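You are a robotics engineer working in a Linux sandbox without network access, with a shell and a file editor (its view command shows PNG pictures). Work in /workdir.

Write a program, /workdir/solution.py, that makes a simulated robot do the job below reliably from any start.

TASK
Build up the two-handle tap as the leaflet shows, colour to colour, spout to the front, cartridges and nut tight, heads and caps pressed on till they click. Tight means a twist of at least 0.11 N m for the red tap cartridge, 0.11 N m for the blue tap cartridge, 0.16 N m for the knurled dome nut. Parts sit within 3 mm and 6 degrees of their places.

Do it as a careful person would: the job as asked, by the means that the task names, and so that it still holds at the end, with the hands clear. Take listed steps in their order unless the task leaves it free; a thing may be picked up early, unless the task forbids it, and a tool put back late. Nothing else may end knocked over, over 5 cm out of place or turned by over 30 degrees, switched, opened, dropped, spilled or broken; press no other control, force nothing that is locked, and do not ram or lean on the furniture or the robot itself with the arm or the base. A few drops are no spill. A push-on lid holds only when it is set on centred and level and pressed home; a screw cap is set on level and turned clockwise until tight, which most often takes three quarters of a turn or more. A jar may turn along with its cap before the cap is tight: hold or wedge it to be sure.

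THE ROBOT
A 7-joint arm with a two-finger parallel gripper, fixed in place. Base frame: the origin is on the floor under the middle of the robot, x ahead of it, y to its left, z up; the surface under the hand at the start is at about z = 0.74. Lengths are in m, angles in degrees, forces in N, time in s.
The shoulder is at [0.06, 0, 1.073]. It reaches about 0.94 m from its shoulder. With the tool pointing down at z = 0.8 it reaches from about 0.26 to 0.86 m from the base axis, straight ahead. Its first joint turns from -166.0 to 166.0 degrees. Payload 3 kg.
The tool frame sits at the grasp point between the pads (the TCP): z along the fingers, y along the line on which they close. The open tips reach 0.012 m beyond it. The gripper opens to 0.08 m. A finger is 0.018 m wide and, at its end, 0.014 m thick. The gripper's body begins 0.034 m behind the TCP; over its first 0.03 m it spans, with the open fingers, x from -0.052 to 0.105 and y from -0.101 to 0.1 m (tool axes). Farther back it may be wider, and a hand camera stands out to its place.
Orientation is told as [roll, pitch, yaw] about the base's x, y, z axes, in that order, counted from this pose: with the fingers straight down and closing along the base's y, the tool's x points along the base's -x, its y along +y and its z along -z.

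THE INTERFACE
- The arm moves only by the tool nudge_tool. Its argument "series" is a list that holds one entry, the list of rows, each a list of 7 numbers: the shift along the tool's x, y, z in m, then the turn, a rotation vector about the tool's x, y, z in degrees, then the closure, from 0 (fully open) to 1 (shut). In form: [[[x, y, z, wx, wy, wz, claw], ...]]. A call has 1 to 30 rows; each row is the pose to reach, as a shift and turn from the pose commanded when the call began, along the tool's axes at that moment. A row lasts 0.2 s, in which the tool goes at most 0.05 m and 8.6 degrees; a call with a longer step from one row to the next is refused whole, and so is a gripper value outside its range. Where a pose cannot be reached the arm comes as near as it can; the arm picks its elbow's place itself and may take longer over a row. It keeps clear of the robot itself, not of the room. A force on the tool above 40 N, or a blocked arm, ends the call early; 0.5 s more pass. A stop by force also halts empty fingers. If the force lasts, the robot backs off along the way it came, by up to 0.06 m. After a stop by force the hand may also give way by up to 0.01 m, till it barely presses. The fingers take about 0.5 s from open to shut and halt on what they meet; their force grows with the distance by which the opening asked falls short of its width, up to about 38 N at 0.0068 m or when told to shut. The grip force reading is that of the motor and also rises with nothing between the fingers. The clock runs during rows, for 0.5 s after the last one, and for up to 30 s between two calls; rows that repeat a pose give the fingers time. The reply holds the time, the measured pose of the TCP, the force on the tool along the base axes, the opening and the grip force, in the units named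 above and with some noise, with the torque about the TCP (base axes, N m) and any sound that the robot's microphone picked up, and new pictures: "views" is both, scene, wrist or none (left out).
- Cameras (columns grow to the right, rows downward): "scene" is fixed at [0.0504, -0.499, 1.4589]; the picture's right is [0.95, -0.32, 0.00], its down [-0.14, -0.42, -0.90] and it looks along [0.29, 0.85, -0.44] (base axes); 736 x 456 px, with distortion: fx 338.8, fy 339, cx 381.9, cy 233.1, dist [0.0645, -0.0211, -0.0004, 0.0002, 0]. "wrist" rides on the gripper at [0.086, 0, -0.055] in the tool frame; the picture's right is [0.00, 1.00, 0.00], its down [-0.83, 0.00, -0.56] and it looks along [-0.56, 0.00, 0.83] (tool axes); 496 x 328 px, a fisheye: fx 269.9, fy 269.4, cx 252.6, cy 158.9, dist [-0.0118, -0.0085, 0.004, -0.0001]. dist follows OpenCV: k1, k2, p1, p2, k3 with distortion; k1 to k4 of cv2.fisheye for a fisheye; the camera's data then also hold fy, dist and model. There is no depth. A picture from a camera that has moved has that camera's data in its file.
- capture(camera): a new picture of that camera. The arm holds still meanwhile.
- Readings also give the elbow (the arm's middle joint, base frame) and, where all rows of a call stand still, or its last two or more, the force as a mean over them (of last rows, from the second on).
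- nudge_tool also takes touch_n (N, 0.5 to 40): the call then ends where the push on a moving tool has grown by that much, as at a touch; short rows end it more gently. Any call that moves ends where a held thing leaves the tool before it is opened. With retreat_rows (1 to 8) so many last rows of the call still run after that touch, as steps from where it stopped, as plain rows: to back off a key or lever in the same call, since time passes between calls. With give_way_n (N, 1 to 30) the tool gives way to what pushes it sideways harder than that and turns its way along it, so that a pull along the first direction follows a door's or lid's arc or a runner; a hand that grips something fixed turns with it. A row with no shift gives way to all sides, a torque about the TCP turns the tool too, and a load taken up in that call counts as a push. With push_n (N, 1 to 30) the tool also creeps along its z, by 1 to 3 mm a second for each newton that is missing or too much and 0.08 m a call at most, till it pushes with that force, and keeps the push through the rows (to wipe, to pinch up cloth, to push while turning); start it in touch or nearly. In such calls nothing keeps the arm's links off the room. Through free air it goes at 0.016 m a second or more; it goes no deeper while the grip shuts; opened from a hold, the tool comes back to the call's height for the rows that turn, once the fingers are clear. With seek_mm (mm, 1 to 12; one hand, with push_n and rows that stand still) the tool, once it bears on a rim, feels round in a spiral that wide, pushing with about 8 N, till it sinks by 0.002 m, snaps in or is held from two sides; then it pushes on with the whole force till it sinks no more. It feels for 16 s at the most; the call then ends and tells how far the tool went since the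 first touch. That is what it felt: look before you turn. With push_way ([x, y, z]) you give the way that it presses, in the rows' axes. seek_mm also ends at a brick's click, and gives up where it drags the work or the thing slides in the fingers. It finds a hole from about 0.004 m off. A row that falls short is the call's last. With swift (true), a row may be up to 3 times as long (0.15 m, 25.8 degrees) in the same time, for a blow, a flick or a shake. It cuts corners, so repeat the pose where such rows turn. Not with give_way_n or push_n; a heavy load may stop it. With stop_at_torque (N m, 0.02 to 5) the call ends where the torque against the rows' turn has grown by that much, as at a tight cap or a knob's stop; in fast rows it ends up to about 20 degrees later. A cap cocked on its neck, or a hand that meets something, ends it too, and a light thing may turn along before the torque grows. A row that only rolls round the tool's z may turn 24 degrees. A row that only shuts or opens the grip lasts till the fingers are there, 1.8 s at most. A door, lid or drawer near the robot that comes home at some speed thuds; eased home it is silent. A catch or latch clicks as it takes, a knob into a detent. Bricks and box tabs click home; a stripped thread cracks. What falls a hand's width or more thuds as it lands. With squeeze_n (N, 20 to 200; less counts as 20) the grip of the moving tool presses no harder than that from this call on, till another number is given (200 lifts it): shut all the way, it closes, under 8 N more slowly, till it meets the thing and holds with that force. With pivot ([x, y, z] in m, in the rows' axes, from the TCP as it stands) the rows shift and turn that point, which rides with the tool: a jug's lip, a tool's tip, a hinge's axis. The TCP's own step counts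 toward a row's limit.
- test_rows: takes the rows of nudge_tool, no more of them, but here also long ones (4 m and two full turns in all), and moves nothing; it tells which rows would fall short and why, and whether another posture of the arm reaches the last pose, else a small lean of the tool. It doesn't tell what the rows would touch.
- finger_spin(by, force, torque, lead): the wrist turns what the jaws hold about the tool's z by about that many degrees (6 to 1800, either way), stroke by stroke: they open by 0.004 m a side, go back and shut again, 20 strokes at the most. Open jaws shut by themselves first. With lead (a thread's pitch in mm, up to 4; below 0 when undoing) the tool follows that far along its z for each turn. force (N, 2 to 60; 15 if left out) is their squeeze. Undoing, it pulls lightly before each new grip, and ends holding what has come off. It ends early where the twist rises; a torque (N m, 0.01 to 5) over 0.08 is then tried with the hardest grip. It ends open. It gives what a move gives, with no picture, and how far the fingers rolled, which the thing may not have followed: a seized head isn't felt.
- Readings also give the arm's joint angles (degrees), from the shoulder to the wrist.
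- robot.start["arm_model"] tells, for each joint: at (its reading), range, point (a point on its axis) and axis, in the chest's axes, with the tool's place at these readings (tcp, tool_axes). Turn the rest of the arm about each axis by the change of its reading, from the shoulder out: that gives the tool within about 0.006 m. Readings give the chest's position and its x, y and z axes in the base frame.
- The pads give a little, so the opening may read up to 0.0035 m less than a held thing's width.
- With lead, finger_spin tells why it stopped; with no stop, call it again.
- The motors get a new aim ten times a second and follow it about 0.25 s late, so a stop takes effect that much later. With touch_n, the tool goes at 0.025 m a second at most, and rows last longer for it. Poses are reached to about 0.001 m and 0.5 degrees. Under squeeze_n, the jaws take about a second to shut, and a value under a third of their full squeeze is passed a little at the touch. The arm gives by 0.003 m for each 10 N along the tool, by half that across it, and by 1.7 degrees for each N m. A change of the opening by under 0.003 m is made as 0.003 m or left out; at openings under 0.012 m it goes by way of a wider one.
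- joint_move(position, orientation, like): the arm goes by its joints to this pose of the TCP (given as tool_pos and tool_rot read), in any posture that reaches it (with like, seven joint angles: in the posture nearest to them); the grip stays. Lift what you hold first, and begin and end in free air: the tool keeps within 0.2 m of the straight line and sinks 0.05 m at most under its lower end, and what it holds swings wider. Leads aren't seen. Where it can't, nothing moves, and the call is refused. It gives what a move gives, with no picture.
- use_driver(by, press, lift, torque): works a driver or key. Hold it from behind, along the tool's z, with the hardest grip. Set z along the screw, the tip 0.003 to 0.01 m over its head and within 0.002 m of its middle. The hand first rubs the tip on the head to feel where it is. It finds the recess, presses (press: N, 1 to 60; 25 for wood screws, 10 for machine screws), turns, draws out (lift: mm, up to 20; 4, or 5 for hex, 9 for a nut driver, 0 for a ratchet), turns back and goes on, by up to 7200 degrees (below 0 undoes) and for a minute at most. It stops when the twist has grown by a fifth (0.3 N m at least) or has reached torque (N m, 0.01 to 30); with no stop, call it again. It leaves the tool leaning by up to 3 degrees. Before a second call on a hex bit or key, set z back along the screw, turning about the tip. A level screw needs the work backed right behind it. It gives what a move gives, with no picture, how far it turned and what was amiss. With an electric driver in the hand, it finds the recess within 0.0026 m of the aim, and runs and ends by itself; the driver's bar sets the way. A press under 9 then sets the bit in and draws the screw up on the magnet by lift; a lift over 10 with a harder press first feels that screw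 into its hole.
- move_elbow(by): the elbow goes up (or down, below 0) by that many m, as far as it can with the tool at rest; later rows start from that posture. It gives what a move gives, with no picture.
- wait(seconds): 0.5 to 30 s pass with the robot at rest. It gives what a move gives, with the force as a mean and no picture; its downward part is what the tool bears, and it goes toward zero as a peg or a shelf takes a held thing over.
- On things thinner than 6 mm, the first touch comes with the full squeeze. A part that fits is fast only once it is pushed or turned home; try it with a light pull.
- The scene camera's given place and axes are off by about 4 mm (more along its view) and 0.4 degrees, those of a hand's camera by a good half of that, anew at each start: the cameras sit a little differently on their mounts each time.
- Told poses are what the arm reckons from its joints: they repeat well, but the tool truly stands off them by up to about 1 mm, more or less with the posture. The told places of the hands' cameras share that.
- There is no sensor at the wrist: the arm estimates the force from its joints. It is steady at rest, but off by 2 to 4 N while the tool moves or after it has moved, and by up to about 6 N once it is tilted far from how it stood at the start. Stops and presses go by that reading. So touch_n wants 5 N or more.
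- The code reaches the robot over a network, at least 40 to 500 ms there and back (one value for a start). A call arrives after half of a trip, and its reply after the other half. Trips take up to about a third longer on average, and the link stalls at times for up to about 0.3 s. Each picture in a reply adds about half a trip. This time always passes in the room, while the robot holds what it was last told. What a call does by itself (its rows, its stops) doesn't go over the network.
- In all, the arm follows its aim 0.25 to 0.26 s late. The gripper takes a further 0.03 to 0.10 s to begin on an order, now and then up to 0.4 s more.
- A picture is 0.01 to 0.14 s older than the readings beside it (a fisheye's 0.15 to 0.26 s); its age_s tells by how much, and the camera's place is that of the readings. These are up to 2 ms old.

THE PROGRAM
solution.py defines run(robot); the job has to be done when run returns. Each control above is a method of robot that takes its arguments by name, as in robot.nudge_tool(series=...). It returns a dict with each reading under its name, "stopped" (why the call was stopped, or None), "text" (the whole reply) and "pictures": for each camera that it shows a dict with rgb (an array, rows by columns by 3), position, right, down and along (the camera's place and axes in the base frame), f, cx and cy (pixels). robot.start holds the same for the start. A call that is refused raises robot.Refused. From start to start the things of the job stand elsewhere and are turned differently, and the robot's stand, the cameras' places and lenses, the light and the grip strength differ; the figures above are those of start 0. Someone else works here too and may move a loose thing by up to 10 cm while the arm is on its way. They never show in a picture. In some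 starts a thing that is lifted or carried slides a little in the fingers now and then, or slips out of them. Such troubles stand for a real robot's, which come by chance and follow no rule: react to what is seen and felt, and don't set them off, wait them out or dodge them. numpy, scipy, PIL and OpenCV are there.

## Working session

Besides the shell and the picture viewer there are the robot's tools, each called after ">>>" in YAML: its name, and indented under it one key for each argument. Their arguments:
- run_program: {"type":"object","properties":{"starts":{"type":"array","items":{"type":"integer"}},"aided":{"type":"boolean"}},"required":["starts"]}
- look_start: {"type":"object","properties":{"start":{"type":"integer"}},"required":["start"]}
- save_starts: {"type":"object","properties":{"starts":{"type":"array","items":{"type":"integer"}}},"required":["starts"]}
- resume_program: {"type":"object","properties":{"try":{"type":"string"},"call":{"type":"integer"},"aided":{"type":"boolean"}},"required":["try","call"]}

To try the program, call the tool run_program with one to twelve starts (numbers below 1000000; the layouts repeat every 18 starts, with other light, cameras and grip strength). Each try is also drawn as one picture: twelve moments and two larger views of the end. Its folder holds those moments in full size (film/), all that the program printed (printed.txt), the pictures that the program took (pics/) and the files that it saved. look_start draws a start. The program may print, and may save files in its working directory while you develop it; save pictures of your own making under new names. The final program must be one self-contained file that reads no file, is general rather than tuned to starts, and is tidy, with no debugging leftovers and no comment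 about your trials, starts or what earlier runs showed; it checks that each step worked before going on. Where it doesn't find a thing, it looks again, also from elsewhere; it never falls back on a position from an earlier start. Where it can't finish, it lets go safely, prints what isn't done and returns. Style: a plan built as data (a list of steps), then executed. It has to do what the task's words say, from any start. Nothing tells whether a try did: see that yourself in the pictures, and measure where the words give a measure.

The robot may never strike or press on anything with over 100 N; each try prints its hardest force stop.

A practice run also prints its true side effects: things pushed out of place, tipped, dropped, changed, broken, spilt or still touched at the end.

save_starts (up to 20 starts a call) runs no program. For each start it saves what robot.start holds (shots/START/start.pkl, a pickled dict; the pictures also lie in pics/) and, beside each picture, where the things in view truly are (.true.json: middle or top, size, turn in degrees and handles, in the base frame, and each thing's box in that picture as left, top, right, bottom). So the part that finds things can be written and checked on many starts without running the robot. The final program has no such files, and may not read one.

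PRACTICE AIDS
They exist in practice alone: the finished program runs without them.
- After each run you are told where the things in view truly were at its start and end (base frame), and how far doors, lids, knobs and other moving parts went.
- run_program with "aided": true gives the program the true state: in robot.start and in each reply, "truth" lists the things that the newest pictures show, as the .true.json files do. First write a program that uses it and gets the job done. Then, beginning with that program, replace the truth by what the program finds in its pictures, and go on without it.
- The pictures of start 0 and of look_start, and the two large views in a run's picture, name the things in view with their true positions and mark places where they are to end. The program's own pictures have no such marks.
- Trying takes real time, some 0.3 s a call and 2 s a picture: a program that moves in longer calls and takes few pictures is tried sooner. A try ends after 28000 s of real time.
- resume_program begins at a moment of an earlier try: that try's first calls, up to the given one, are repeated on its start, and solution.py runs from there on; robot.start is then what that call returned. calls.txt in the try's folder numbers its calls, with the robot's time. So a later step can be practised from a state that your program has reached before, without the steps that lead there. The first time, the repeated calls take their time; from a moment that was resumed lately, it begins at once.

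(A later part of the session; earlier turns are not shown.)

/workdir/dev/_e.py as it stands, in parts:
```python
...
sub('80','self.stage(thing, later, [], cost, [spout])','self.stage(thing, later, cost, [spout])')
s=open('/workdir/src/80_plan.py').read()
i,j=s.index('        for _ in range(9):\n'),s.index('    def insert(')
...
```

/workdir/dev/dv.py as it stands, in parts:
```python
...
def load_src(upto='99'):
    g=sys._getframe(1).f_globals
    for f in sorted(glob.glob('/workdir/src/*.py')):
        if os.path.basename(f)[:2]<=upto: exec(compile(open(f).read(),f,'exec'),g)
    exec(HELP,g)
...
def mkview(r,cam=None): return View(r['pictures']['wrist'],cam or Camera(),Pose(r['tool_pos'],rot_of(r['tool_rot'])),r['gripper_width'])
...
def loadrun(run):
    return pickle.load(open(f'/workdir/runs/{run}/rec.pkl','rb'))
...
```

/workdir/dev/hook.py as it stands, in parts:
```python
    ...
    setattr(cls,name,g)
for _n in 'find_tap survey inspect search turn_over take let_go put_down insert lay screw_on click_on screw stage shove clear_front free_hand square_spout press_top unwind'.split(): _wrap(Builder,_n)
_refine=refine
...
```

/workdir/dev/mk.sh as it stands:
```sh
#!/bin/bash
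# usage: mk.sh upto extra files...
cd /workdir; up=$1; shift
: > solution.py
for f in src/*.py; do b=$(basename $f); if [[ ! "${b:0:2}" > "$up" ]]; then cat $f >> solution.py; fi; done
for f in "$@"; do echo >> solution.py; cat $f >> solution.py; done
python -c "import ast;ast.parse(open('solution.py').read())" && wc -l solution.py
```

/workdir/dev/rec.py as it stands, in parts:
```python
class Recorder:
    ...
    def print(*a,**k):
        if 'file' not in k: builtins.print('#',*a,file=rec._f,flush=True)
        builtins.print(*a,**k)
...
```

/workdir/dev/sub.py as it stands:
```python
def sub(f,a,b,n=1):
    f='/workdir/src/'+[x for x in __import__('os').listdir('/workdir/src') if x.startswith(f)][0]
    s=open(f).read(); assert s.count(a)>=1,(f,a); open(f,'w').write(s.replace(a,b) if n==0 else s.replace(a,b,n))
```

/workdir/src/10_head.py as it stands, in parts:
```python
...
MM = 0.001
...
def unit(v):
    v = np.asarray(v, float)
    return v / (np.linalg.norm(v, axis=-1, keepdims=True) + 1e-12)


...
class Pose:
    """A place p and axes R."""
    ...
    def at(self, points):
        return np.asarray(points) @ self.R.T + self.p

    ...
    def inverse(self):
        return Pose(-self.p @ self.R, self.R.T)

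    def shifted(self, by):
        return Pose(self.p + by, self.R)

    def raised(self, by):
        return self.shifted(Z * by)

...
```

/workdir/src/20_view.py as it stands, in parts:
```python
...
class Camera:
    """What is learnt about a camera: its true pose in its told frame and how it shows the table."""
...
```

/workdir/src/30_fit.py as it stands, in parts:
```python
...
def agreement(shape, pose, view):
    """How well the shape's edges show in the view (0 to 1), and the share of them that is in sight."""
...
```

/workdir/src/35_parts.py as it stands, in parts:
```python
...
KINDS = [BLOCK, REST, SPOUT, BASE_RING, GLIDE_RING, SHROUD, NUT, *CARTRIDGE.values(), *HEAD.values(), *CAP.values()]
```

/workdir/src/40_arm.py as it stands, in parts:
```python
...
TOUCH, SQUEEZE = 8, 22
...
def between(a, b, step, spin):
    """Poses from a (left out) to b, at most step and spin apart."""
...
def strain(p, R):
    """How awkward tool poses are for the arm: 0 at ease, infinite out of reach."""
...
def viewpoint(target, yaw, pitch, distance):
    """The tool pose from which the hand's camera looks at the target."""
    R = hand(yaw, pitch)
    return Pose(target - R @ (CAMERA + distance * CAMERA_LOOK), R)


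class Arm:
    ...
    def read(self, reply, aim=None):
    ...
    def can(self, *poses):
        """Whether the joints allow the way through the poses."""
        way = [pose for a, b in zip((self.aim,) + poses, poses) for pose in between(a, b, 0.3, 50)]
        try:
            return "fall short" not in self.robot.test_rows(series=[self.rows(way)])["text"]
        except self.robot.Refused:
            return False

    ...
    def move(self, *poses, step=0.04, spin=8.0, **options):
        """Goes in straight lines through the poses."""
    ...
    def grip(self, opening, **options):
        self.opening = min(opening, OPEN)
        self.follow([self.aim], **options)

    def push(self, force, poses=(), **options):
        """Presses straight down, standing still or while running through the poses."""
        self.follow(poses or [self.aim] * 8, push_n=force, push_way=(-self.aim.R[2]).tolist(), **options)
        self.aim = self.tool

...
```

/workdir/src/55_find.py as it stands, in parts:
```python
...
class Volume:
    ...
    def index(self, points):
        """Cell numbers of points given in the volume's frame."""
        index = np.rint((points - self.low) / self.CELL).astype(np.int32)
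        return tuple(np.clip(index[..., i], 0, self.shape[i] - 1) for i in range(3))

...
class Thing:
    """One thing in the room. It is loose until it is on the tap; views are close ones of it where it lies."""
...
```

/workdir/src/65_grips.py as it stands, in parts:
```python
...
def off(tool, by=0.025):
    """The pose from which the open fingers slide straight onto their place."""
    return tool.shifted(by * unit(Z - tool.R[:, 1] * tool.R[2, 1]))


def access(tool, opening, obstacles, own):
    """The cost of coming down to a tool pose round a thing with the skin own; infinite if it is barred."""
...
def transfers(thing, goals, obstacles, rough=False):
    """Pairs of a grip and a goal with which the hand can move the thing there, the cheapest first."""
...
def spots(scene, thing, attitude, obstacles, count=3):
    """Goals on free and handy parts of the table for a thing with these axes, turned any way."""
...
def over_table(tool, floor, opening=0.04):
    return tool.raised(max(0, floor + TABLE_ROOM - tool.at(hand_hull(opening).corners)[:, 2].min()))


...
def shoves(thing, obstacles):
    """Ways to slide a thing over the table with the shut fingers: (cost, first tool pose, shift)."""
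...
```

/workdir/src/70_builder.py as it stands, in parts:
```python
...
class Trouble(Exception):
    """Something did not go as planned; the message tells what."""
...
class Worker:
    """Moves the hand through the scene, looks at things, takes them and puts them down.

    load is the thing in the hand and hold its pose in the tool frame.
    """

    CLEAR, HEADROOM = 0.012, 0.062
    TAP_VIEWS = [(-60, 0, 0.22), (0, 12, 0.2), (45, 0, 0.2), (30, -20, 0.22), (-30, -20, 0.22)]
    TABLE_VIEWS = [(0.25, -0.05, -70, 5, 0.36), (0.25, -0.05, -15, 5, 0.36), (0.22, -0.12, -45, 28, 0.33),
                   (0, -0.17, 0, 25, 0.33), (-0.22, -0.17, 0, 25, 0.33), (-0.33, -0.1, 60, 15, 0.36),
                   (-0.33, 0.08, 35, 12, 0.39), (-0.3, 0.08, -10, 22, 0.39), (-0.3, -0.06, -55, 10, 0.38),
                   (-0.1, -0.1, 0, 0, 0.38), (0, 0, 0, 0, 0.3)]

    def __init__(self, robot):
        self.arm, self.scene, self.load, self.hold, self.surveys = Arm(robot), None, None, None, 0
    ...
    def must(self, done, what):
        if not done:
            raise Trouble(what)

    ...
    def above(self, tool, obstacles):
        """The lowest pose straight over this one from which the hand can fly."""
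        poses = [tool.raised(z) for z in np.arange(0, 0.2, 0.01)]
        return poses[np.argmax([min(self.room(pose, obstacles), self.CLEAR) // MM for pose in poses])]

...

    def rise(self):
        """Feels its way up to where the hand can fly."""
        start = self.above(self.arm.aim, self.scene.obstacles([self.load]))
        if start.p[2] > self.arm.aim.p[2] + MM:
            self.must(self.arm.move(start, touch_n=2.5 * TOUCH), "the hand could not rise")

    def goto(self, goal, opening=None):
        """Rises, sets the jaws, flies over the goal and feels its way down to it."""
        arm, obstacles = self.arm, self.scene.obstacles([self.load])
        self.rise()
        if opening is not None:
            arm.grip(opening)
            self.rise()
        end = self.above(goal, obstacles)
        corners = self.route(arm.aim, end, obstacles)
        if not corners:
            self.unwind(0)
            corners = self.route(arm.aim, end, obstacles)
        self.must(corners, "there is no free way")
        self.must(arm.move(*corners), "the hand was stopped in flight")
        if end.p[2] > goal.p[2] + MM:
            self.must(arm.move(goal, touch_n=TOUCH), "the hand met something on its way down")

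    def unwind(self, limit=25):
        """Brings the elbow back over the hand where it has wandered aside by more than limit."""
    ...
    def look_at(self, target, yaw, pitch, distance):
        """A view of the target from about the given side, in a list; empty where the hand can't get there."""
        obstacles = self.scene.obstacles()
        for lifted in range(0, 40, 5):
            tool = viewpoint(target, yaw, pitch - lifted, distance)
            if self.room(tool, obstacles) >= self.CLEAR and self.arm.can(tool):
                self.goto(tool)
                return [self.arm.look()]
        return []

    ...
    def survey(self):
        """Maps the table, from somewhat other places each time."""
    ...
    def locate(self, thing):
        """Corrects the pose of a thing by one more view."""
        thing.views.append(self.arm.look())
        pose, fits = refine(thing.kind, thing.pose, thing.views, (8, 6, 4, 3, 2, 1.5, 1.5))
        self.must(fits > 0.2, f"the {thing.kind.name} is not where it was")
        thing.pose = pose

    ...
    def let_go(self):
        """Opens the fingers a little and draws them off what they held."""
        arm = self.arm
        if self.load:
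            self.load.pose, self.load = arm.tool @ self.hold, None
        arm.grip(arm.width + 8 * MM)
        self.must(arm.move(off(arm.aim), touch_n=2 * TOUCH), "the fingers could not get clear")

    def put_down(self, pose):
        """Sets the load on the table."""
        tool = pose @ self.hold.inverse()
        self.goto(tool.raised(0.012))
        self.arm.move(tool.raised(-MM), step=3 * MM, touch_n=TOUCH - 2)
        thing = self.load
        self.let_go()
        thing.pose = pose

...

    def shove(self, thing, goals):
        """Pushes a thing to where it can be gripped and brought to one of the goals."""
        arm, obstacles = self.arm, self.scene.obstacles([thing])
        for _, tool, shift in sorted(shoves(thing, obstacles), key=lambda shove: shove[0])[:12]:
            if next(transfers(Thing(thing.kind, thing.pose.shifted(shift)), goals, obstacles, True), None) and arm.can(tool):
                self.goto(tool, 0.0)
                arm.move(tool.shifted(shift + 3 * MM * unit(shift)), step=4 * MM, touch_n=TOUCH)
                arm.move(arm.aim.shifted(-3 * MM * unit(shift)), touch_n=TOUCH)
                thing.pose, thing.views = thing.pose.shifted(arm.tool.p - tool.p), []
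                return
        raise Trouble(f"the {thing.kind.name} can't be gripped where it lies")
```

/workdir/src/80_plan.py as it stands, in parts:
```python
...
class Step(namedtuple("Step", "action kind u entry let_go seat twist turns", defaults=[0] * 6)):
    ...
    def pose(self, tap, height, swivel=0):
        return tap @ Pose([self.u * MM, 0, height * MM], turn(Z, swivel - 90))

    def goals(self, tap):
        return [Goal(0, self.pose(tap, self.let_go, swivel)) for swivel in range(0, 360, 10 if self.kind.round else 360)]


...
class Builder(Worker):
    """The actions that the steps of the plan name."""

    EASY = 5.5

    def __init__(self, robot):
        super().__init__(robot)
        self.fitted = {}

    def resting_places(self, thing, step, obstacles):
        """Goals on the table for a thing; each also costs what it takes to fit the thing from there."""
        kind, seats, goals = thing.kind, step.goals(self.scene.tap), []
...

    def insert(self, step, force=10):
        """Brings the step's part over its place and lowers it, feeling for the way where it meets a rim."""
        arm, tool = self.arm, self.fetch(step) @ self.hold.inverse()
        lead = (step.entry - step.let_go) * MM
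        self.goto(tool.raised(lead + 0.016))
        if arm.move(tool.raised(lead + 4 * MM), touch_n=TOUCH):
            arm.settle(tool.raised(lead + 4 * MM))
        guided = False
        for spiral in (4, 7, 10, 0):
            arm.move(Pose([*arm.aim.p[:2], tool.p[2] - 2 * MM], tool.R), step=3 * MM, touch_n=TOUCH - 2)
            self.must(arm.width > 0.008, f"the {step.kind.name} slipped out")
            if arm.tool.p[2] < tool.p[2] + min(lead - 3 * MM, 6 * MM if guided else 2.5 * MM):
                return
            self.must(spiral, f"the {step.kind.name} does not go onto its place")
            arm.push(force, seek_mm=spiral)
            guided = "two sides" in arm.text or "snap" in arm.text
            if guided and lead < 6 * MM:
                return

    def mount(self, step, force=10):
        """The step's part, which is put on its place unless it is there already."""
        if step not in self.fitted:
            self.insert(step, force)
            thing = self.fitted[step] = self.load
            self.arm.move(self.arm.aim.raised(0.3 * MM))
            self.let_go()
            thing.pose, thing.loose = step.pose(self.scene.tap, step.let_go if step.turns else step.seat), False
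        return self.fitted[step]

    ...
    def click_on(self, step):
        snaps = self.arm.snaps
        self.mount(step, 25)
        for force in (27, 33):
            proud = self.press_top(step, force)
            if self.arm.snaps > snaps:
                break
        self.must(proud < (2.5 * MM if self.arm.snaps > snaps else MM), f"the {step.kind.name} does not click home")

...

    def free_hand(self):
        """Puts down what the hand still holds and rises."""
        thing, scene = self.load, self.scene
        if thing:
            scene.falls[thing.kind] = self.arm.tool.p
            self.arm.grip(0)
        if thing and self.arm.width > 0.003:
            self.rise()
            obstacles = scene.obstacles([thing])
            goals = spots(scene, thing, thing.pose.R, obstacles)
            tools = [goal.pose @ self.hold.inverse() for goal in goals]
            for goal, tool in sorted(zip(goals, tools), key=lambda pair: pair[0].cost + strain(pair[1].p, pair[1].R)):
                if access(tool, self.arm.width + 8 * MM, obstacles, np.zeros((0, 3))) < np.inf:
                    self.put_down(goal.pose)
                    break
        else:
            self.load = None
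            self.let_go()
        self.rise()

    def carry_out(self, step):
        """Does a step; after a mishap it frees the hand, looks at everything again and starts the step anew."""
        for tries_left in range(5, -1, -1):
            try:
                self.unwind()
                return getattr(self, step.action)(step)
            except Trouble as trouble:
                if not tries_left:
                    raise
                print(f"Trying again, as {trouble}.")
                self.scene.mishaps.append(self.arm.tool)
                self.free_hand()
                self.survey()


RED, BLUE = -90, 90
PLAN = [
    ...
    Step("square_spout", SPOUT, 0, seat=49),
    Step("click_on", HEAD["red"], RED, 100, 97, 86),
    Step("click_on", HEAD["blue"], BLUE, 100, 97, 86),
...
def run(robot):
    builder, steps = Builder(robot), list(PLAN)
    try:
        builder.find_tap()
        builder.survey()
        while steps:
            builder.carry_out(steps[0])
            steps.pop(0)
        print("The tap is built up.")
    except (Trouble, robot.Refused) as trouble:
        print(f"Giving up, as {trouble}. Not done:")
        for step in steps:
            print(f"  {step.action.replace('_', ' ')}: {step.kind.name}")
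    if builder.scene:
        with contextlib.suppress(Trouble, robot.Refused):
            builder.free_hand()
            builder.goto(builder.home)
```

```bash
cd /workdir; cat src/30_fit.py | sed -n '/^def agreement/,$p'; cat > dev/h9.py <<'E'
from dv import *
load_src()
import collections
S=collections.defaultdict(list)
for run in ['035_start11','035_start5','036_start2','036_start3','042_start1','042_start6','042_start8','042_start0']:
    rec=loadrun(run); D=rec['dump']
    for i,d in enumerate(D):
        if d[0]!='take': continue
        name=d[3][0]; nxt=D[i+1]; st=nxt[4]
        if nxt[2]<=d[2]: continue
        cam=Camera(Pose(*st['mount']),st['tint']); kind=[k for k in KINDS if k.name==name][0]
        pics=rec['pics'][d[2]:min(nxt[2],d[2]+2)]; V=[mkview(r,cam) for n,r in pics]
        th=min([t for t in st['things'] if t[0]==name],key=lambda t:np.linalg.norm(t[1]-V[-1].pose.p))
        sc=[agreement(kind.shape,Pose(th[1],th[2]),v) for v in V]
        S[name].append((nxt[0]=='/take',*np.round(sc[-1],2),run))
for k,v in S.items(): print(k,[(a,float(b),float(c)) if a else (a,float(b),float(c),r) for a,b,c,r in sorted(v,key=lambda x:x[1])[:5]])
E
cd dev; OMP_NUM_THREADS=1 python h9.py
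```

```text
def agreement(shape, pose, view):
    """How well the shape's edges show in the view (0 to 1), and the share of them that is in sight."""
    points, tangents = shape.edges(view, pose)
    _, _, strength, seen = view.edge_profiles(pose.at(points), tangents @ pose.R.T, 3)
    if seen.sum() < 8:
        return 0.0, 0.0
    worth = edge_worth(strength[seen])
    on, off = worth[:, 5:8].max(1), np.minimum(worth[:, :2].max(1), worth[:, -2:].max(1))
    return float(np.mean(on - 0.5 * off)), float(seen.mean())


def fit(shape, views, place, spread, reaches=(4, 3, 2, 1.5, 1.5)):
    """Parameters x with which the shape at place(x, view) lies best on the pictures' edges.

    spread is the size that each parameter is expected to have; reaches are the widths, in
    pixels, in which edges are looked for, round by round.
    """
    spread = np.asarray(spread, float)
    x = np.zeros(len(spread))
    for reach in reaches:
        slopes, gaps, weights = [], [], []
        for view in views:
            pose = place(x, view)
            points, tangents = shape.edges(view, pose)
            px, normal, strength, seen = view.edge_profiles(pose.at(points), tangents @ pose.R.T, reach + 0.5)
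            offsets = np.linspace(-reach - 0.5, reach + 0.5, strength.shape[1])
            left, mid, right = strength[:, :-2], strength[:, 1:-1], strength[:, 2:]
            merit = (mid >= left) * (mid > right) * edge_worth(mid / 2) * np.exp(-(offsets[1:-1] / reach) ** 2)
            pick = np.arange(len(px)), merit.argmax(1)
            bend = np.minimum(left[pick] - 2 * mid[pick] + right[pick], -1e-6)
            gaps.append(offsets[1:-1][pick[1]] + np.clip(0.25 * (left[pick] - right[pick]) / bend, -0.25, 0.25))
            weights.append(edge_worth(mid[pick]) * (merit[pick] > 0) * seen)
            moved = [view.project(place(x + 0.01 * step, view).at(points)) for step in np.diag(spread)]
            slopes.append(np.stack([np.sum((m - px) * normal, 1) * 100 for m in moved], 1))
        slope, gap, weight = map(np.concatenate, (slopes, gaps, weights))
        step = np.zeros(len(x))
        for _ in range(5):
            w = weight / (1 + ((gap - slope @ step) / (0.33 * reach)) ** 2)
            step = np.linalg.solve(slope.T * w @ slope + np.eye(len(x)), slope.T @ (w * gap) - x / spread)
        x = x + step * spread
    return x
base ring [(False, 0.02, 1.0, '042_start8'), (True, 0.42, 0.24), (True, 0.59, 1.0), (True, 0.6, 1.0), (True, 0.64, 1.0)]
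blue cartridge [(True, 0.58, 1.0), (True, 0.62, 1.0), (True, 0.62, 1.0), (True, 0.62, 1.0), (True, 0.64, 1.0)]
red cartridge [(True, 0.59, 1.0), (True, 0.59, 1.0), (True, 0.6, 1.0), (True, 0.6, 1.0), (True, 0.61, 1.0)]
shroud [(False, 0.01, 1.0, '035_start11'), (True, 0.36, 1.0), (True, 0.42, 1.0), (True, 0.44, 1.0), (True, 0.48, 1.0)]
glide ring [(True, 0.69, 1.0), (True, 0.7, 1.0), (False, 0.7, 1.0, '036_start3'), (True, 0.71, 1.0), (True, 0.72, 1.0)]
red head [(False, 0.02, 1.0, '042_start6'), (True, 0.5, 1.0), (True, 0.53, 1.0), (True, 0.55, 1.0), (True, 0.55, 1.0)]
blue cap [(True, 0.61, 1.0), (True, 0.64, 1.0), (True, 0.65, 1.0), (True, 0.65, 1.0), (True, 0.67, 1.0)]
spout [(True, 0.52, 0.7), (True, 0.53, 1.0), (True, 0.53, 1.0), (True, 0.54, 0.72), (True, 0.55, 0.99)]
dome nut [(True, 0.46, 1.0), (True, 0.53, 1.0), (True, 0.54, 1.0), (True, 0.55, 1.0), (True, 0.57, 1.0)]
blue head [(True, 0.4, 0.98), (True, 0.5, 1.0), (True, 0.51, 1.0), (True, 0.53, 1.0), (True, 0.54, 1.0)]
red cap [(True, 0.64, 1.0), (True, 0.64, 1.0), (True, 0.66, 1.0), (True, 0.66, 1.0), (True, 0.66, 1.0)]
```

```bash
cd /workdir/dev; python - <<'E'
from sub import sub
sub('70','''    def rise(self):
        """Feels its way up to where the hand can fly."""
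        start = self.above(self.arm.aim, self.scene.obstacles([self.load]))
        if start.p[2] > self.arm.aim.p[2] + MM:
            self.must(self.arm.move(start, touch_n=2.5 * TOUCH), "the hand could not rise")

    def goto(self, goal, opening=None):
        """Rises, sets the jaws, flies over the goal and feels its way down to it."""
''','''    def lift(self):
        """Feels its way up to where the hand can fly; false if it is held back or loses its load."""
        start = self.above(self.arm.aim, self.scene.obstacles([self.load]))
        return start.p[2] < self.arm.aim.p[2] + MM or self.arm.move(start, touch_n=2.5 * TOUCH)

    def rise(self):
        self.must(self.lift(), f"the hand could not rise ({self.arm.stopped})")

    def approach(self, goal, opening=None):
        """Rises, sets the jaws, flies over the goal and feels its way down to it; false at a touch."""
''')
sub('70','''        self.must(arm.move(*corners), "the hand was stopped in flight")
        if end.p[2] > goal.p[2] + MM:
            self.must(arm.move(goal, touch_n=TOUCH), "the hand met something on its way down")
''','''        self.must(arm.move(*corners), f"the hand was stopped in flight ({arm.stopped})")
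        return end.p[2] < goal.p[2] + MM or arm.move(goal, touch_n=TOUCH)

    def goto(self, goal, opening=None):
        self.must(self.approach(goal, opening), "the hand met something on its way down")
''')
sub('70','''        for lifted in range(0, 40, 5):
            tool = viewpoint(target, yaw, pitch - lifted, distance)
''','''        for farther, lifted in itertools.product((0, 0.07), range(0, 40, 5)):
            tool = viewpoint(target, yaw, pitch - lifted, distance + farther)
''')
sub('70','''        self.must(fits > 0.2, f"the {thing.kind.name} is not where it was")
''','''        now, share = agreement(thing.kind.shape, pose, thing.views[-1])
        self.must(fits > 0.2 and (now > 0.18 or share < 0.3), f"the {thing.kind.name} is not where it was")
''')
sub('70','''    def put_down(self, pose):
        """Sets the load on the table."""
        tool = pose @ self.hold.inverse()
        self.goto(tool.raised(0.012))
        self.arm.move(tool.raised(-MM), step=3 * MM, touch_n=TOUCH - 2)
        thing = self.load
        self.let_go()
''','''    def put_down(self, pose, deeper=MM):
        """Lowers the load till it touches, at most a little deeper than the pose, and lets it go."""
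        thing, tool = self.load, pose @ self.hold.inverse()
        if self.approach(tool.raised(0.012)):
            self.arm.move(over_table(tool.raised(-deeper), self.scene.tap.p[2] - 2 * MM), step=3 * MM, touch_n=TOUCH - 2)
        self.let_go()
''')
s=open('/workdir/src/70_builder.py').read()
i=s.index('    def shove(self')
s=s[:i]+'''    def shove(self, thing, goals):
        """Slides a thing to where it can be gripped and brought to one of the goals."""
        arm, obstacles = self.arm, self.scene.obstacles([thing])
        for _, tool, shift in sorted(shoves(thing, obstacles), key=lambda shove: shove[0])[:30]:
            if (next(transfers(Thing(thing.kind, thing.pose.shifted(shift)), goals, obstacles, True), None)
                    and arm.can(tool.raised(0.05), tool, tool.shifted(shift))):
                self.scene.falls[thing.kind] = thing.middle
                self.goto(tool.raised(0.016 * thing.level), 0.0)
                if thing.level:
                    arm.move(tool.raised(-3 * MM), step=2 * MM, touch_n=TOUCH - 2)
                    arm.push(TOUCH - 1, between(arm.aim, arm.aim.shifted(shift), 3 * MM, 8))
                else:
                    arm.move(tool.shifted(shift + 3 * MM * unit(shift)), step=4 * MM, touch_n=TOUCH)
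                    arm.move(arm.aim.shifted(-3 * MM * unit(shift)), touch_n=TOUCH)
                thing.pose, thing.views = thing.pose.shifted((arm.tool.p - tool.p) * [1, 1, 0]), []
                return
        raise Trouble(f"the {thing.kind.name} can't be gripped where it lies")

    def free_hand(self):
        """Sets down what the hand still holds, which may have slid down in the fingers, and rises."""
        arm, scene, thing = self.arm, self.scene, self.load
        if thing:
            scene.falls[thing.kind] = arm.tool.p
            self.hold = arm.tool.inverse() @ (arm.tool @ self.hold).raised(-self.SLID)
            arm.grip(0)
        if thing and arm.width > 3 * MM and self.lift():
            obstacles, now = scene.obstacles([thing]), arm.tool @ self.hold
            tools = [(goal.cost, goal.pose @ self.hold.inverse()) for goal in spots(scene, thing, now.R, obstacles)]
            tools.sort(key=lambda option: option[0] + strain(option[1].p, option[1].R))
            free = (tool for _, tool in tools
                    if access(tool.raised(-self.SLID), arm.width + 8 * MM, obstacles, np.zeros((0, 3))) < np.inf)
            below = arm.tool.raised(scene.tap.p[2] - now.at(thing.kind.shape.skin)[:, 2].min())
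            self.put_down(next(free, below) @ self.hold, 0.1)
            scene.falls[thing.kind] = thing.middle
        else:
            self.load = None
            self.let_go()
        self.rise()

    def retreat(self):
        """Leaves the hand empty and clear of everything."""
        for _ in range(3):
            with contextlib.suppress(Trouble, self.arm.robot.Refused):
                self.free_hand()
                return self.goto(self.home)
'''
s=s.replace('CLEAR, HEADROOM = 0.012, 0.062','CLEAR, HEADROOM, SLID = 0.012, 0.062, 0.025')
open('/workdir/src/70_builder.py','w').write(s)

s=open('/workdir/src/80_plan.py').read()
i=s.index('    def free_hand(self)'); j=s.index('RED, BLUE =')
s=s[:i]+'''    def carry_out(self, step):
        """Does a step; after a mishap it frees the hand, looks at everything again and starts the step anew."""
        for attempt in range(self.TRIES):
            try:
                if attempt:
                    self.free_hand()
                    self.survey()
                self.unwind()
                return getattr(self, step.action)(step)
            except (Trouble, self.arm.robot.Refused) as trouble:
                print(f"Setback: {trouble}.")
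                self.scene.mishaps.append(self.arm.tool)
        raise Trouble(f"a step went wrong {self.TRIES} times")


'''+s[j:]
s=s.replace('EASY = 5.5','EASY, TRIES = 5.5, 7')
s=s.replace('''        with contextlib.suppress(Trouble, robot.Refused):
            builder.free_hand()
            builder.goto(builder.home)''','''        builder.retreat()''')
s=s.replace('100, 97, 86)','100, 88, 86)')
open('/workdir/src/80_plan.py','w').write(s)
sub('80','def insert(self, step, force=10):','def insert(self, step, force=10, **options):')
sub('80','arm.push(force, seek_mm=spiral)','arm.push(force, seek_mm=spiral, **options)')
sub('80','def mount(self, step, force=10):','def mount(self, step, **push):')
sub('80','self.insert(step, force)\n','self.insert(step, **push)\n')
sub('80','''        snaps = self.arm.snaps
        self.mount(step, 25)
''','''        """Pushes the part on while it is held, and presses it home from above."""
        snaps = self.arm.snaps
        self.mount(step, force=26, squeeze_n=60)
''')
sub('80','self.must(proud < (2.5 * MM if self.arm.snaps > snaps else MM), f','self.must(proud < 2.5 * MM, f')
E
grep -n "over_table" /workdir/src/*.py
```

```text
/workdir/src/65_grips.py:177:def over_table(tool, floor, opening=0.04):
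/workdir/src/65_grips.py:200:            sweep = sweep if pivots else [over_table(pose, floor) for pose in sweep]
/workdir/src/65_grips.py:202:            if over_table(tool, floor).p[2] < tool.p[2] + 1.2 * MM and cost < np.inf:
/workdir/src/65_grips.py:203:                options.append(Swing(Grip(cost, over_table(tool, floor), handle, opening), pivot, arc, pivots, sweep))
/workdir/src/70_builder.py:205:        tool = over_table(thing.pose @ held, obstacles.floor, grip.opening)
/workdir/src/70_builder.py:230:            self.arm.move(over_table(tool.raised(-deeper), self.scene.tap.p[2] - 2 * MM), step=3 * MM, touch_n=TOUCH - 2)
/workdir/src/70_builder.py:247:        arm.move(over_table(arm.aim.raised(-0.06), self.scene.tap.p[2]), step=3 * MM, touch_n=TOUCH - 1)
```

```bash
cd /workdir; grep -h -i "out of reach\|fell short\|falls short\|blocked" runs/*/trace.txt | grep -v test_rows | sed 's/.*j\[[^]]*\]//' | cut -c1-260 | sed 's/[0-9.]\+/N/g' | sort | uniq -c | sort -rn | head; grep -h "REFUSED" runs/*/trace.txt | sed 's/[0-9.]\+/N/g' | cut -c1-200 | sort | uniq -c | sort -rn | head; grep -ho "stopped in row [0-9]*: [^;(]*" runs/*/trace.txt | sed 's/[0-9.]\+/N/g' | sort | uniq -c | sort -rn
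```

```text
      9  out of reach, approached as far as the arm can: row N (row N: joint N, N at its end (N is at the shoulder); short by N m and N degrees)
      2  out of reach, approached as far as the arm can: row N
    227 stopped in row N: the force on the tool changed by as much as was asked
     49 stopped in row N: the torque grew by the amount asked
     34 stopped in row N: it sank and bears again, or is held from two sides
     18 stopped in row N: the held thing left the tool
      5 stopped in row N: the torque g N False
      4 stopped in row N: the force on the tool passed its limit at N N 
      3 stopped in row N: it sank and bears again, or is held from t
      2 stopped in row N: th
      1 stopped in row N: the held thing left the too None
      1 stopped in row N: the force on the tool changed by
```

```bash
cd /workdir/dev; python - <<'E'
from sub import sub
sub('70','''        self.must(arm.move(off(arm.aim), touch_n=2 * TOUCH), "the fingers could not get clear")''',
'''        arm.move(off(arm.aim), touch_n=2 * TOUCH)
        self.must(arm.stopped in (None, SHORT), "the fingers could not get clear")''')
sub('40','''("out of reach" if "out of reach" in self.text else None)''','''(SHORT if SHORT in self.text else None)''')
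sub('40','''TOUCH, SQUEEZE = 8, 22
''','''TOUCH, SQUEEZE = 8, 22
SHORT = "out of reach"
''')
sub('70','''            obstacles, now = scene.obstacles([thing]), arm.tool @ self.hold
            tools = [(goal.cost, goal.pose @ self.hold.inverse()) for goal in spots(scene, thing, now.R, obstacles)]
''','''            obstacles, now = scene.obstacles([thing]), arm.tool @ self.hold
            tools = [(goal.cost, goal.pose @ self.hold.inverse()) for goal in spots(scene, thing, thing.pose.R, obstacles)]
''')
sub('70','''        self.must(self.lift(), f"the hand could not rise ({self.arm.stopped})")''','''        self.must(self.lift(), "the hand could not rise with what it holds")''')
sub('70','''f"the hand was stopped in flight ({arm.stopped})")''','''"the hand was stopped in flight or lost its load")''')
sub('70','''        return start.p[2] < self.arm.aim.p[2] + MM or self.arm.move(start, touch_n=2.5 * TOUCH)
''','''        if start.p[2] < self.arm.aim.p[2] + MM:
            return True
        self.arm.move(start, touch_n=2.5 * TOUCH)
        return self.arm.stopped is None or self.arm.stopped == SHORT and self.arm.tool.p[2] > start.p[2] - 0.01
''')
sub('70','the hand could not rise with what it holds','the hand could not rise or lost its load')
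E
cd ..; sed -i "s/'find_tap survey/'find_tap retreat survey/" dev/hook.py; dev/mk.sh 99 dev/hook.py dev/rec.py
```

```text
2100 solution.py
```

>>> run_program:
  starts: [0,4,8,7]
  aided: true

```text
start 0: the program ran to its end; ended at 1087 s after 684 calls; force stops 0; side effects: none; picture: runs/045_start0/film.png
truly, at the start (base frame, m): base ring middle [0.293, 0.201, 0.744], turned -57.0 degrees; valve shroud middle [0.327, 0.34, 0.756], turned -67.0 degrees; base ring middle [0.243, 0.266, 0.744], turned 96.0 degrees; valve shroud middle [0.418, 0.266, 0.756], turned -172.0 degrees; glide ring middle [0.578, -0.02, 0.742], turned -141.0 degrees; glide ring middle [0.563, 0.048, 0.742], turned -69.0 degrees; swivel spout middle [0.861, -0.102, 0.755], turned 70.0 degrees; red tap cartridge middle [0.481, 0.353, 0.77], turned -45.0 degrees; red tap head middle [0.502, 0.0, 0.754], turned -24.0 degrees; red index cap middle [0.489, 0.189, 0.747], turned -21.0 degrees; blue tap cartridge middle [0.438, 0.396, 0.77], turned -45.0 degrees; blue tap head middle [0.407, 0.152, 0.754], turned -53.0 degrees; blue index cap middle [0.502, 0.122, 0.747], turned -17.0 degrees; knurled dome nut middle [0.707, 0.014, 0.752], turned -36.0 degrees; spout rest middle [0.767, -0.035, 0.763], turned -42.0 degrees
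truly, at the end (base frame, m): base ring middle [0.556, 0.258, 0.788], turned -56.0 degrees; valve shroud middle [0.683, 0.131, 0.808], turned 163.0 degrees; base ring middle [0.683, 0.13, 0.788], turned 11.0 degrees; valve shroud middle [0.556, 0.258, 0.808], turned -151.0 degrees; glide ring middle [0.619, 0.194, 0.832], turned -129.0 degrees; swivel spout middle [0.562, 0.137, 0.828], turned -45.0 degrees; red tap head middle [0.555, 0.258, 0.84], turned -33.0 degrees; red index cap middle [0.555, 0.258, 0.856], turned -22.0 degrees; blue tap head middle [0.682, 0.131, 0.84], turned -33.0 degrees; blue index cap middle [0.682, 0.131, 0.855], turned -27.0 degrees; knurled dome nut middle [0.619, 0.194, 0.846], turned 51.0 degrees; tap leaflet middle [0.72, 0.327, 0.873], turned -46.0 degrees; valve block middle [0.46, 0.375, 0.748], turned -45.0 degrees; spout rest middle [0.767, -0.035, 0.763], turned -42.0 degrees
  brass base ring 0.0
  brass base ring 0.01
  test blue cartridge 18.6/-0.04 18.6/0.28 19.5/0.25
  proud blue cartridge 1.1 [ 0.3 -0.2  2.7] 0
  test red cartridge 19.5/0.25 20.1/0.28
  proud red cartridge 0.9 [ 0.  -0.4  3. ] 0
  brass shroud 0.0
  brass shroud 0.0
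  brass glide ring 0.0
  inspect spout 2 0.57 [(88, 0.57), (95, 0.48)]
  inspect spout 4 0.65 [(91, 0.65), (88, 0.64)]
  inspect spout 4 0.56 [(12, 0.56), (9, 0.38)]
  brass spout 0.0
  brass glide ring 0.0
  SLID knurled dome nut call 500 [-5.47 -0.16 -1.92] 2 w 0.0357
  SLID knurled dome nut call 501 [ -3.27  -1.16 -10.53] 0 w 0.0351
  test dome nut 35.4/-0.08 35.1/-0.04 34.8/0.31 35.4/0.24
  proud dome nut -0.3 [1.2 0.8 1. ] 0
  proud red head 0.2 [1.2 0.  1.7] 1
  proud blue head 0.2 [-8.1  0.8 25. ] 2
  proud red cap 0.9 [-1.1  0.3  3.9] 3
  proud blue cap 0.7 [-1.3  0.7  4.2] 4
The tap is built up.

start 4: the program ran to its end; ended at 1005 s after 617 calls; force stops 1, the hardest at 42 N; side effects: none; picture: runs/045_start4/film.png
truly, at the start (base frame, m): base ring middle [0.471, 0.382, 0.744], turned 100.0 degrees; valve shroud middle [0.109, 0.676, 0.756], turned -65.0 degrees; base ring middle [0.091, 0.417, 0.744], turned 155.0 degrees; valve shroud middle [0.103, 0.32, 0.756], turned -157.0 degrees; glide ring middle [0.224, 0.351, 0.742], turned -137.0 degrees; glide ring middle [0.566, 0.292, 0.742], turned -83.0 degrees; swivel spout middle [0.65, 0.424, 0.794], turned -2.0 degrees; red tap cartridge middle [0.148, 0.517, 0.77], turned -9.0 degrees; red tap head middle [0.384, 0.352, 0.754], turned 30.0 degrees; red index cap middle [0.231, 0.444, 0.747], turned 16.0 degrees; blue tap cartridge middle [0.089, 0.527, 0.77], turned -9.0 degrees; blue tap head middle [0.295, 0.322, 0.754], turned 5.0 degrees; blue index cap middle [0.356, 0.442, 0.747], turned 18.0 degrees; knurled dome nut middle [0.564, 0.414, 0.752], turned -127.0 degrees; valve block middle [0.118, 0.522, 0.748], turned -9.0 degrees; vent tube middle [-0.007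, 0.492, 0.784], turned 0.0 degrees
truly, at the end (base frame, m): base ring middle [0.31, 0.526, 0.788], turned 161.0 degrees; valve shroud middle [0.31, 0.526, 0.808], turned -145.0 degrees; base ring middle [0.489, 0.526, 0.788], turned 65.0 degrees; valve shroud middle [0.49, 0.525, 0.808], turned 123.0 degrees; glide ring middle [0.4, 0.525, 0.832], turned 180.0 degrees; swivel spout middle [0.4, 0.445, 0.828], turned 0.0 degrees; red tap head middle [0.31, 0.525, 0.84], turned 79.0 degrees; red index cap middle [0.31, 0.525, 0.855], turned 15.0 degrees; blue tap head middle [0.49, 0.525, 0.84], turned 5.0 degrees; blue index cap middle [0.49, 0.525, 0.856], turned -3.0 degrees; knurled dome nut middle [0.4, 0.525, 0.846], turned -138.0 degrees; tap leaflet middle [0.433, 0.687, 0.873], turned -2.0 degrees; valve block middle [0.118, 0.522, 0.748], turned -9.0 degrees; vent tube middle [-0.007, 0.492, 0.784], turned 0.0 degrees
  brass base ring 0.01
  brass base ring 0.0
  test blue cartridge 20.1/0.00 19.6/0.00 18.8/-0.12 18.4/0.24 18.8/0.40 19.8/0.41
  proud blue cartridge 0.4 [ 0.6 -1.6  1. ] 0
  test red cartridge 18.4/0.19 18.6/0.50 19.6/0.38
  proud red cartridge 0.4 [-0.2 -1.   0.4] 0
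  brass shroud 0.0
  brass shroud 0.0
  brass glide ring 0.0
  inspect spout 4 0.65 [(1, 0.65), (1, 0.65)]
  brass spout 0.0
  brass glide ring 0.0
  SLID knurled dome nut call 428 [ 1.75  0.31 -4.21] -1 w 0.0348
  test dome nut 35.2/0.56 35.5/0.44 35.5/0.27 35.5/0.19 35.2/0.11 34.6/0.34 35.2/0.42
  proud dome nut -0.6 [-0.1 -0.7  1.4] 0
  proud red head -0.0 [ 0.7 -0.2  0.9] 1
  proud blue head -0.4 [-1.1 -1.9  5. ] 2
  proud red cap 0.3 [-0.3 -2.1  1.1] 3
  proud blue cap 0.3 [-6.2 -8.9 23.7] 4
The tap is built up.

start 8: the program ran to its end; ended at 1504 s after 1104 calls; force stops 0; side effects: none; picture: runs/045_start8/film.png
truly, at the start (base frame, m): base ring middle [0.079, 0.733, 0.744], turned -56.0 degrees; valve shroud middle [0.164, 0.55, 0.756], turned 46.0 degrees; base ring middle [0.027, 0.535, 0.744], turned -117.0 degrees; valve shroud middle [0.021, 0.446, 0.756], turned -106.0 degrees; glide ring middle [0.137, 0.466, 0.742], turned -24.0 degrees; glide ring middle [0.343, 0.552, 0.742], turned -6.0 degrees; swivel spout middle [0.632, 0.515, 0.767], turned 1.0 degrees; red tap cartridge middle [0.104, 0.64, 0.77], turned 0.0 degrees; red tap head middle [0.304, 0.445, 0.754], turned 0.0 degrees; red index cap middle [0.265, 0.534, 0.747], turned -33.0 degrees; blue tap cartridge middle [0.044, 0.64, 0.77], turned 0.0 degrees; blue tap head middle [0.232, 0.405, 0.754], turned -1.0 degrees; blue index cap middle [0.35, 0.502, 0.747], turned -5.0 degrees; knurled dome nut middle [0.419, 0.48, 0.752], turned -16.0 degrees; valve block middle [0.074, 0.64, 0.748], turned 0.0 degrees; green teat cover middle [-0.05, 0.42, 0.762], turned 0.0 degrees
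truly, at the end (base frame, m): base ring middle [0.44, 0.625, 0.788], turned 75.0 degrees; valve shroud middle [0.26, 0.626, 0.808], turned 16.0 degrees; base ring middle [0.261, 0.625, 0.788], turned -127.0 degrees; valve shroud middle [0.44, 0.625, 0.808], turned -155.0 degrees; glide ring middle [0.35, 0.625, 0.787], turned -45.0 degrees; glide ring middle [0.35, 0.625, 0.832], turned -60.0 degrees; swivel spout middle [0.35, 0.545, 0.828], turned 0.0 degrees; red tap head middle [0.26, 0.625, 0.84], turned -4.0 degrees; red index cap middle [0.26, 0.625, 0.856], turned 56.0 degrees; blue tap head middle [0.44, 0.625, 0.84], turned 12.0 degrees; blue index cap middle [0.44, 0.625, 0.855], turned -35.0 degrees; knurled dome nut middle [0.35, 0.625, 0.846], turned -104.0 degrees; valve block middle [0.071, 0.64, 0.748], turned -2.0 degrees; tap leaflet middle [0.385, 0.788, 0.873], turned 2.0 degrees; spout rest middle [0.569, 0.521, 0.763], turned -6.0 degrees; green teat cover middle [-0.05, 0.42, 0.762], turned 0.0 degrees
Setback: the hand was stopped in flight or lost its load.
  SLID base ring call 82 [-30.98  45.95  40.09] 23 w 0.0
  inspect base ring 4 0.69 [(0, 0.69), (0, 0.69), (0, 0.69), (0, 0.69), (23, 0.5), (23, 0.48), (22, 0.47)]
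  inspect base ring 4 0.68 [(0, 0.68), (0, 0.68), (0, 0.68), (0, 0.68), (14, 0.52), (15, 0.51), (17, 0.51)]
  brass base ring 0.0
  inspect base ring 4 0.68 [(22, 0.72), (22, 0.72), (22, 0.72), (57, 0.37), (0, 0.35), (60, 0.33), (0, 0.32)]
  inspect base ring 4 0.68 [(0, 0.68), (0, 0.68), (0, 0.68), (0, 0.68), (16, 0.52), (17, 0.5), (19, 0.47)]
  brass base ring 0.0
  test blue cartridge 21.1/0.15 20.7/0.12 20.4/0.00 20.0/-0.16 19.2/0.04 18.5/-0.01 18.9/0.46 19.6/0.31
  proud blue cartridge 0.5 [ 0.3 -1.6  1.4] 0
Setback: the hand was stopped in flight or lost its load.
  SLID red tap cartridge call 360 [-30.8  120.36  67.01] 102 w 0.0
  inspect red cartridge 4 0.61 [(102, 0.66), (102, 0.65), (102, 0.52), (81, 0.45), (66, 0.4), (102, 0.39), (0, 0.36)]
  inspect red cartridge 4 0.6 [(102, 0.64), (102, 0.64), (76, 0.42), (102, 0.4), (102, 0.4), (0, 0.39), (0, 0.38)]
  inspect red cartridge 4 0.61 [(0, 0.61), (0, 0.61), (102, 0.34), (73, 0.31), (70, 0.3), (66, 0.29), (102, 0.29)]
  test red cartridge 21.1/0.21 21.1/0.23 21.1/0.09 20.7/-0.06 20.4/0.13 20.0/-0.17 19.2/-0.11 18.5/0.01 18.9/0.36 19.6/0.31
  proud red cartridge 0.6 [0.1 0.3 1.8] 0
  brass shroud 0.0
  brass shroud 0.0
  SLID glide ring call 634 [ 0.32  0.17 23.25] 0 w 0.0222
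  brass glide ring 0.0
Setback: the red head is not where it was.
Setback: the hand could not rise or lost its load.
  SLID red index cap call 726 [ 0.17 -3.6  33.39] 0 w 0.0
  inspect spout 4 0.65 [(11, 0.65), (11, 0.65)]
  brass spout 0.0
  brass glide ring 0.0
  test dome nut 34.8/0.33 35.2/0.29
  proud dome nut -0.3 [ 0.6 -0.9  0.9] 0
  proud red head 0.1 [ 0.6 -2.6  4.1] 1
  SLID blue tap head call 1015 [ 0.13  0.53 -0.16] 3 w 0.0425
  SLID blue tap head call 1016 [ 0.72  0.62 -0.37] -1 w 0.0425
  proud blue head 0.2 [-4.3 -9.7 21.7] 2
  inspect red cap 4 0.7 [(0, 0.7), (0, 0.7), (0, 0.7), (0, 0.7), (48, 0.62), (83, 0.58), (83, 0.58)]
  proud red cap 0.4 [ 1.2 -0.5 -0.5] 3
  proud blue cap 0.8 [ 0.  -2.8  4.1] 4
The tap is built up.

start 7: the program ran to its end; ended at 3990 s after 2443 calls; force stops 0; side effects: none; picture: runs/045_start7/film.png
truly, at the start (base frame, m): base ring middle [0.205, 0.423, 0.744], turned -86.0 degrees; valve shroud middle [0.19, 0.547, 0.756], turned -91.0 degrees; base ring middle [0.119, 0.481, 0.744], turned 158.0 degrees; valve shroud middle [0.251, 0.521, 0.756], turned -84.0 degrees; glide ring middle [0.457, 0.413, 0.742], turned 23.0 degrees; glide ring middle [0.564, 0.643, 0.742], turned -22.0 degrees; swivel spout middle [0.693, 0.562, 0.762], turned 43.0 degrees; red tap cartridge middle [0.177, 0.637, 0.77], turned 11.0 degrees; red tap head middle [0.372, 0.436, 0.754], turned -4.0 degrees; red index cap middle [0.309, 0.529, 0.747], turned 4.0 degrees; blue tap cartridge middle [0.118, 0.626, 0.77], turned 11.0 degrees; blue tap head middle [0.295, 0.425, 0.754], turned 4.0 degrees; blue index cap middle [0.358, 0.502, 0.747], turned 11.0 degrees; knurled dome nut middle [0.448, 0.499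, 0.752], turned -148.0 degrees; vent tube middle [-0.007, 0.592, 0.784], turned 0.0 degrees; yellow teat cover middle [0.0, 0.5, 0.762], turned 0.0 degrees
truly, at the end (base frame, m): base ring middle [0.31, 0.625, 0.788], turned -14.0 degrees; valve shroud middle [0.31, 0.626, 0.808], turned -79.0 degrees; base ring middle [0.49, 0.626, 0.788], turned 59.0 degrees; valve shroud middle [0.489, 0.625, 0.808], turned -84.0 degrees; glide ring middle [0.564, 0.652, 0.742], turned -21.0 degrees; swivel spout middle [0.4, 0.544, 0.827], turned 0.0 degrees; red tap cartridge middle [0.31, 0.625, 0.813], turned 33.0 degrees; red tap head middle [0.2, 0.525, 0.754], turned 36.0 degrees; red index cap middle [0.6, 0.406, 0.747], turned -36.0 degrees; blue tap cartridge middle [0.49, 0.625, 0.813], turned -74.0 degrees; blue tap head middle [0.295, 0.425, 0.754], turned 4.0 degrees; blue index cap middle [0.54, 0.505, 0.747], turned 2.0 degrees; knurled dome nut middle [0.501, 0.423, 0.752], turned -158.0 degrees; valve block middle [0.148, 0.632, 0.748], turned 11.0 degrees; green teat cover middle [0.0, 0.42, 0.762], turned 0.0 degrees; yellow teat cover middle [0.0, 0.5, 0.762], turned 0.0 degrees
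glide ring 3 0.73 [(0, 0.73), (0, 0.73), (27, 0.45), (23, 0.45), (30, 0.45), (0, 0.33), (66, 0.33)]
  inspect glide ring 3 0.73 [(0, 0.73), (0, 0.73), (30, 0.46), (27, 0.45), (30, 0.44), (0, 0.35), (58, 0.33)]
  inspect glide ring 3 0.72 [(0, 0.72), (0, 0.72), (0, 0.72), (33, 0.46), (24, 0.45), (30, 0.45), (86, 0.39)]
  inspect glide ring 3 0.72 [(0, 0.72), (0, 0.72), (24, 0.45), (24, 0.45), (24, 0.45), (58, 0.33), (59, 0.32)]
  inspect glide ring 3 0.73 [(0, 0.73), (0, 0.73), (0, 0.73), (24, 0.45), (24, 0.45), (31, 0.45), (55, 0.35)]
  inspect glide ring 3 0.71 [(0, 0.71), (0, 0.71), (0, 0.71), (25, 0.44), (28, 0.43), (27, 0.42), (56, 0.34)]
  inspect glide ring 3 0.73 [(0, 0.73), (0, 0.73), (25, 0.46), (28, 0.45), (24, 0.45), (0, 0.36), (57, 0.33)]
  inspect glide ring 3 0.72 [(0, 0.72), (0, 0.72), (0, 0.72), (29, 0.46), (24, 0.45), (29, 0.44), (85, 0.38)]
Setback: the glide ring can't be brought to a good place.
  inspect glide ring 3 0.75 [(0, 0.75), (0, 0.75), (31, 0.51), (31, 0.5), (29, 0.5), (53, 0.37), (53, 0.37)]
  inspect glide ring 3 0.7 [(0, 0.7), (0, 0.7), (28, 0.45), (22, 0.45), (29, 0.44), (94, 0.35), (0, 0.34)]
  inspect glide ring 3 0.71 [(0, 0.71), (0, 0.71), (0, 0.71), (26, 0.45), (30, 0.45), (29, 0.44), (87, 0.33)]
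  inspect glide ring 3 0.71 [(0, 0.71), (0, 0.71), (0, 0.71), (25, 0.45), (25, 0.45), (27, 0.45), (61, 0.32)]
  inspect glide ring 3 0.73 [(0, 0.73), (0, 0.73), (30, 0.47), (30, 0.46), (24, 0.45), (0, 0.33), (57, 0.32)]
  inspect glide ring 3 0.75 [(0, 0.75), (0, 0.75), (22, 0.48), (28, 0.46), (26, 0.46), (0, 0.37), (60, 0.36)]
  inspect glide ring 3 0.73 [(0, 0.73), (0, 0.73), (26, 0.45), (27, 0.45), (29, 0.44), (0, 0.34), (61, 0.32)]
  inspect glide ring 3 0.72 [(0, 0.72), (0, 0.72), (24, 0.46), (26, 0.45), (27, 0.45), (86, 0.4), (63, 0.32)]
  inspect glide ring 3 0.71 [(0, 0.71), (0, 0.71), (31, 0.46), (28, 0.46), (23, 0.46), (0, 0.35), (63, 0.34)]
  inspect glide ring 3 0.75 [(0, 0.75), (0, 0.75), (28, 0.48), (26, 0.47), (29, 0.47), (54, 0.38), (53, 0.38)]
  inspect glide ring 3 0.71 [(0, 0.71), (0, 0.71), (26, 0.46), (27, 0.45), (29, 0.44), (86, 0.36), (0, 0.36)]
  inspect glide ring 3 0.72 [(0, 0.72), (0, 0.72), (0, 0.72), (27, 0.46), (27, 0.45), (29, 0.45), (62, 0.34)]
Setback: the glide ring can't be brought to a good place.
Giving up, as a step went wrong 7 times. Not done:
  lay: glide ring
  screw on: dome nut
  square spout: spout
  click on: red head
  click on: blue head
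  click on: red cap
  click on: blue cap
```

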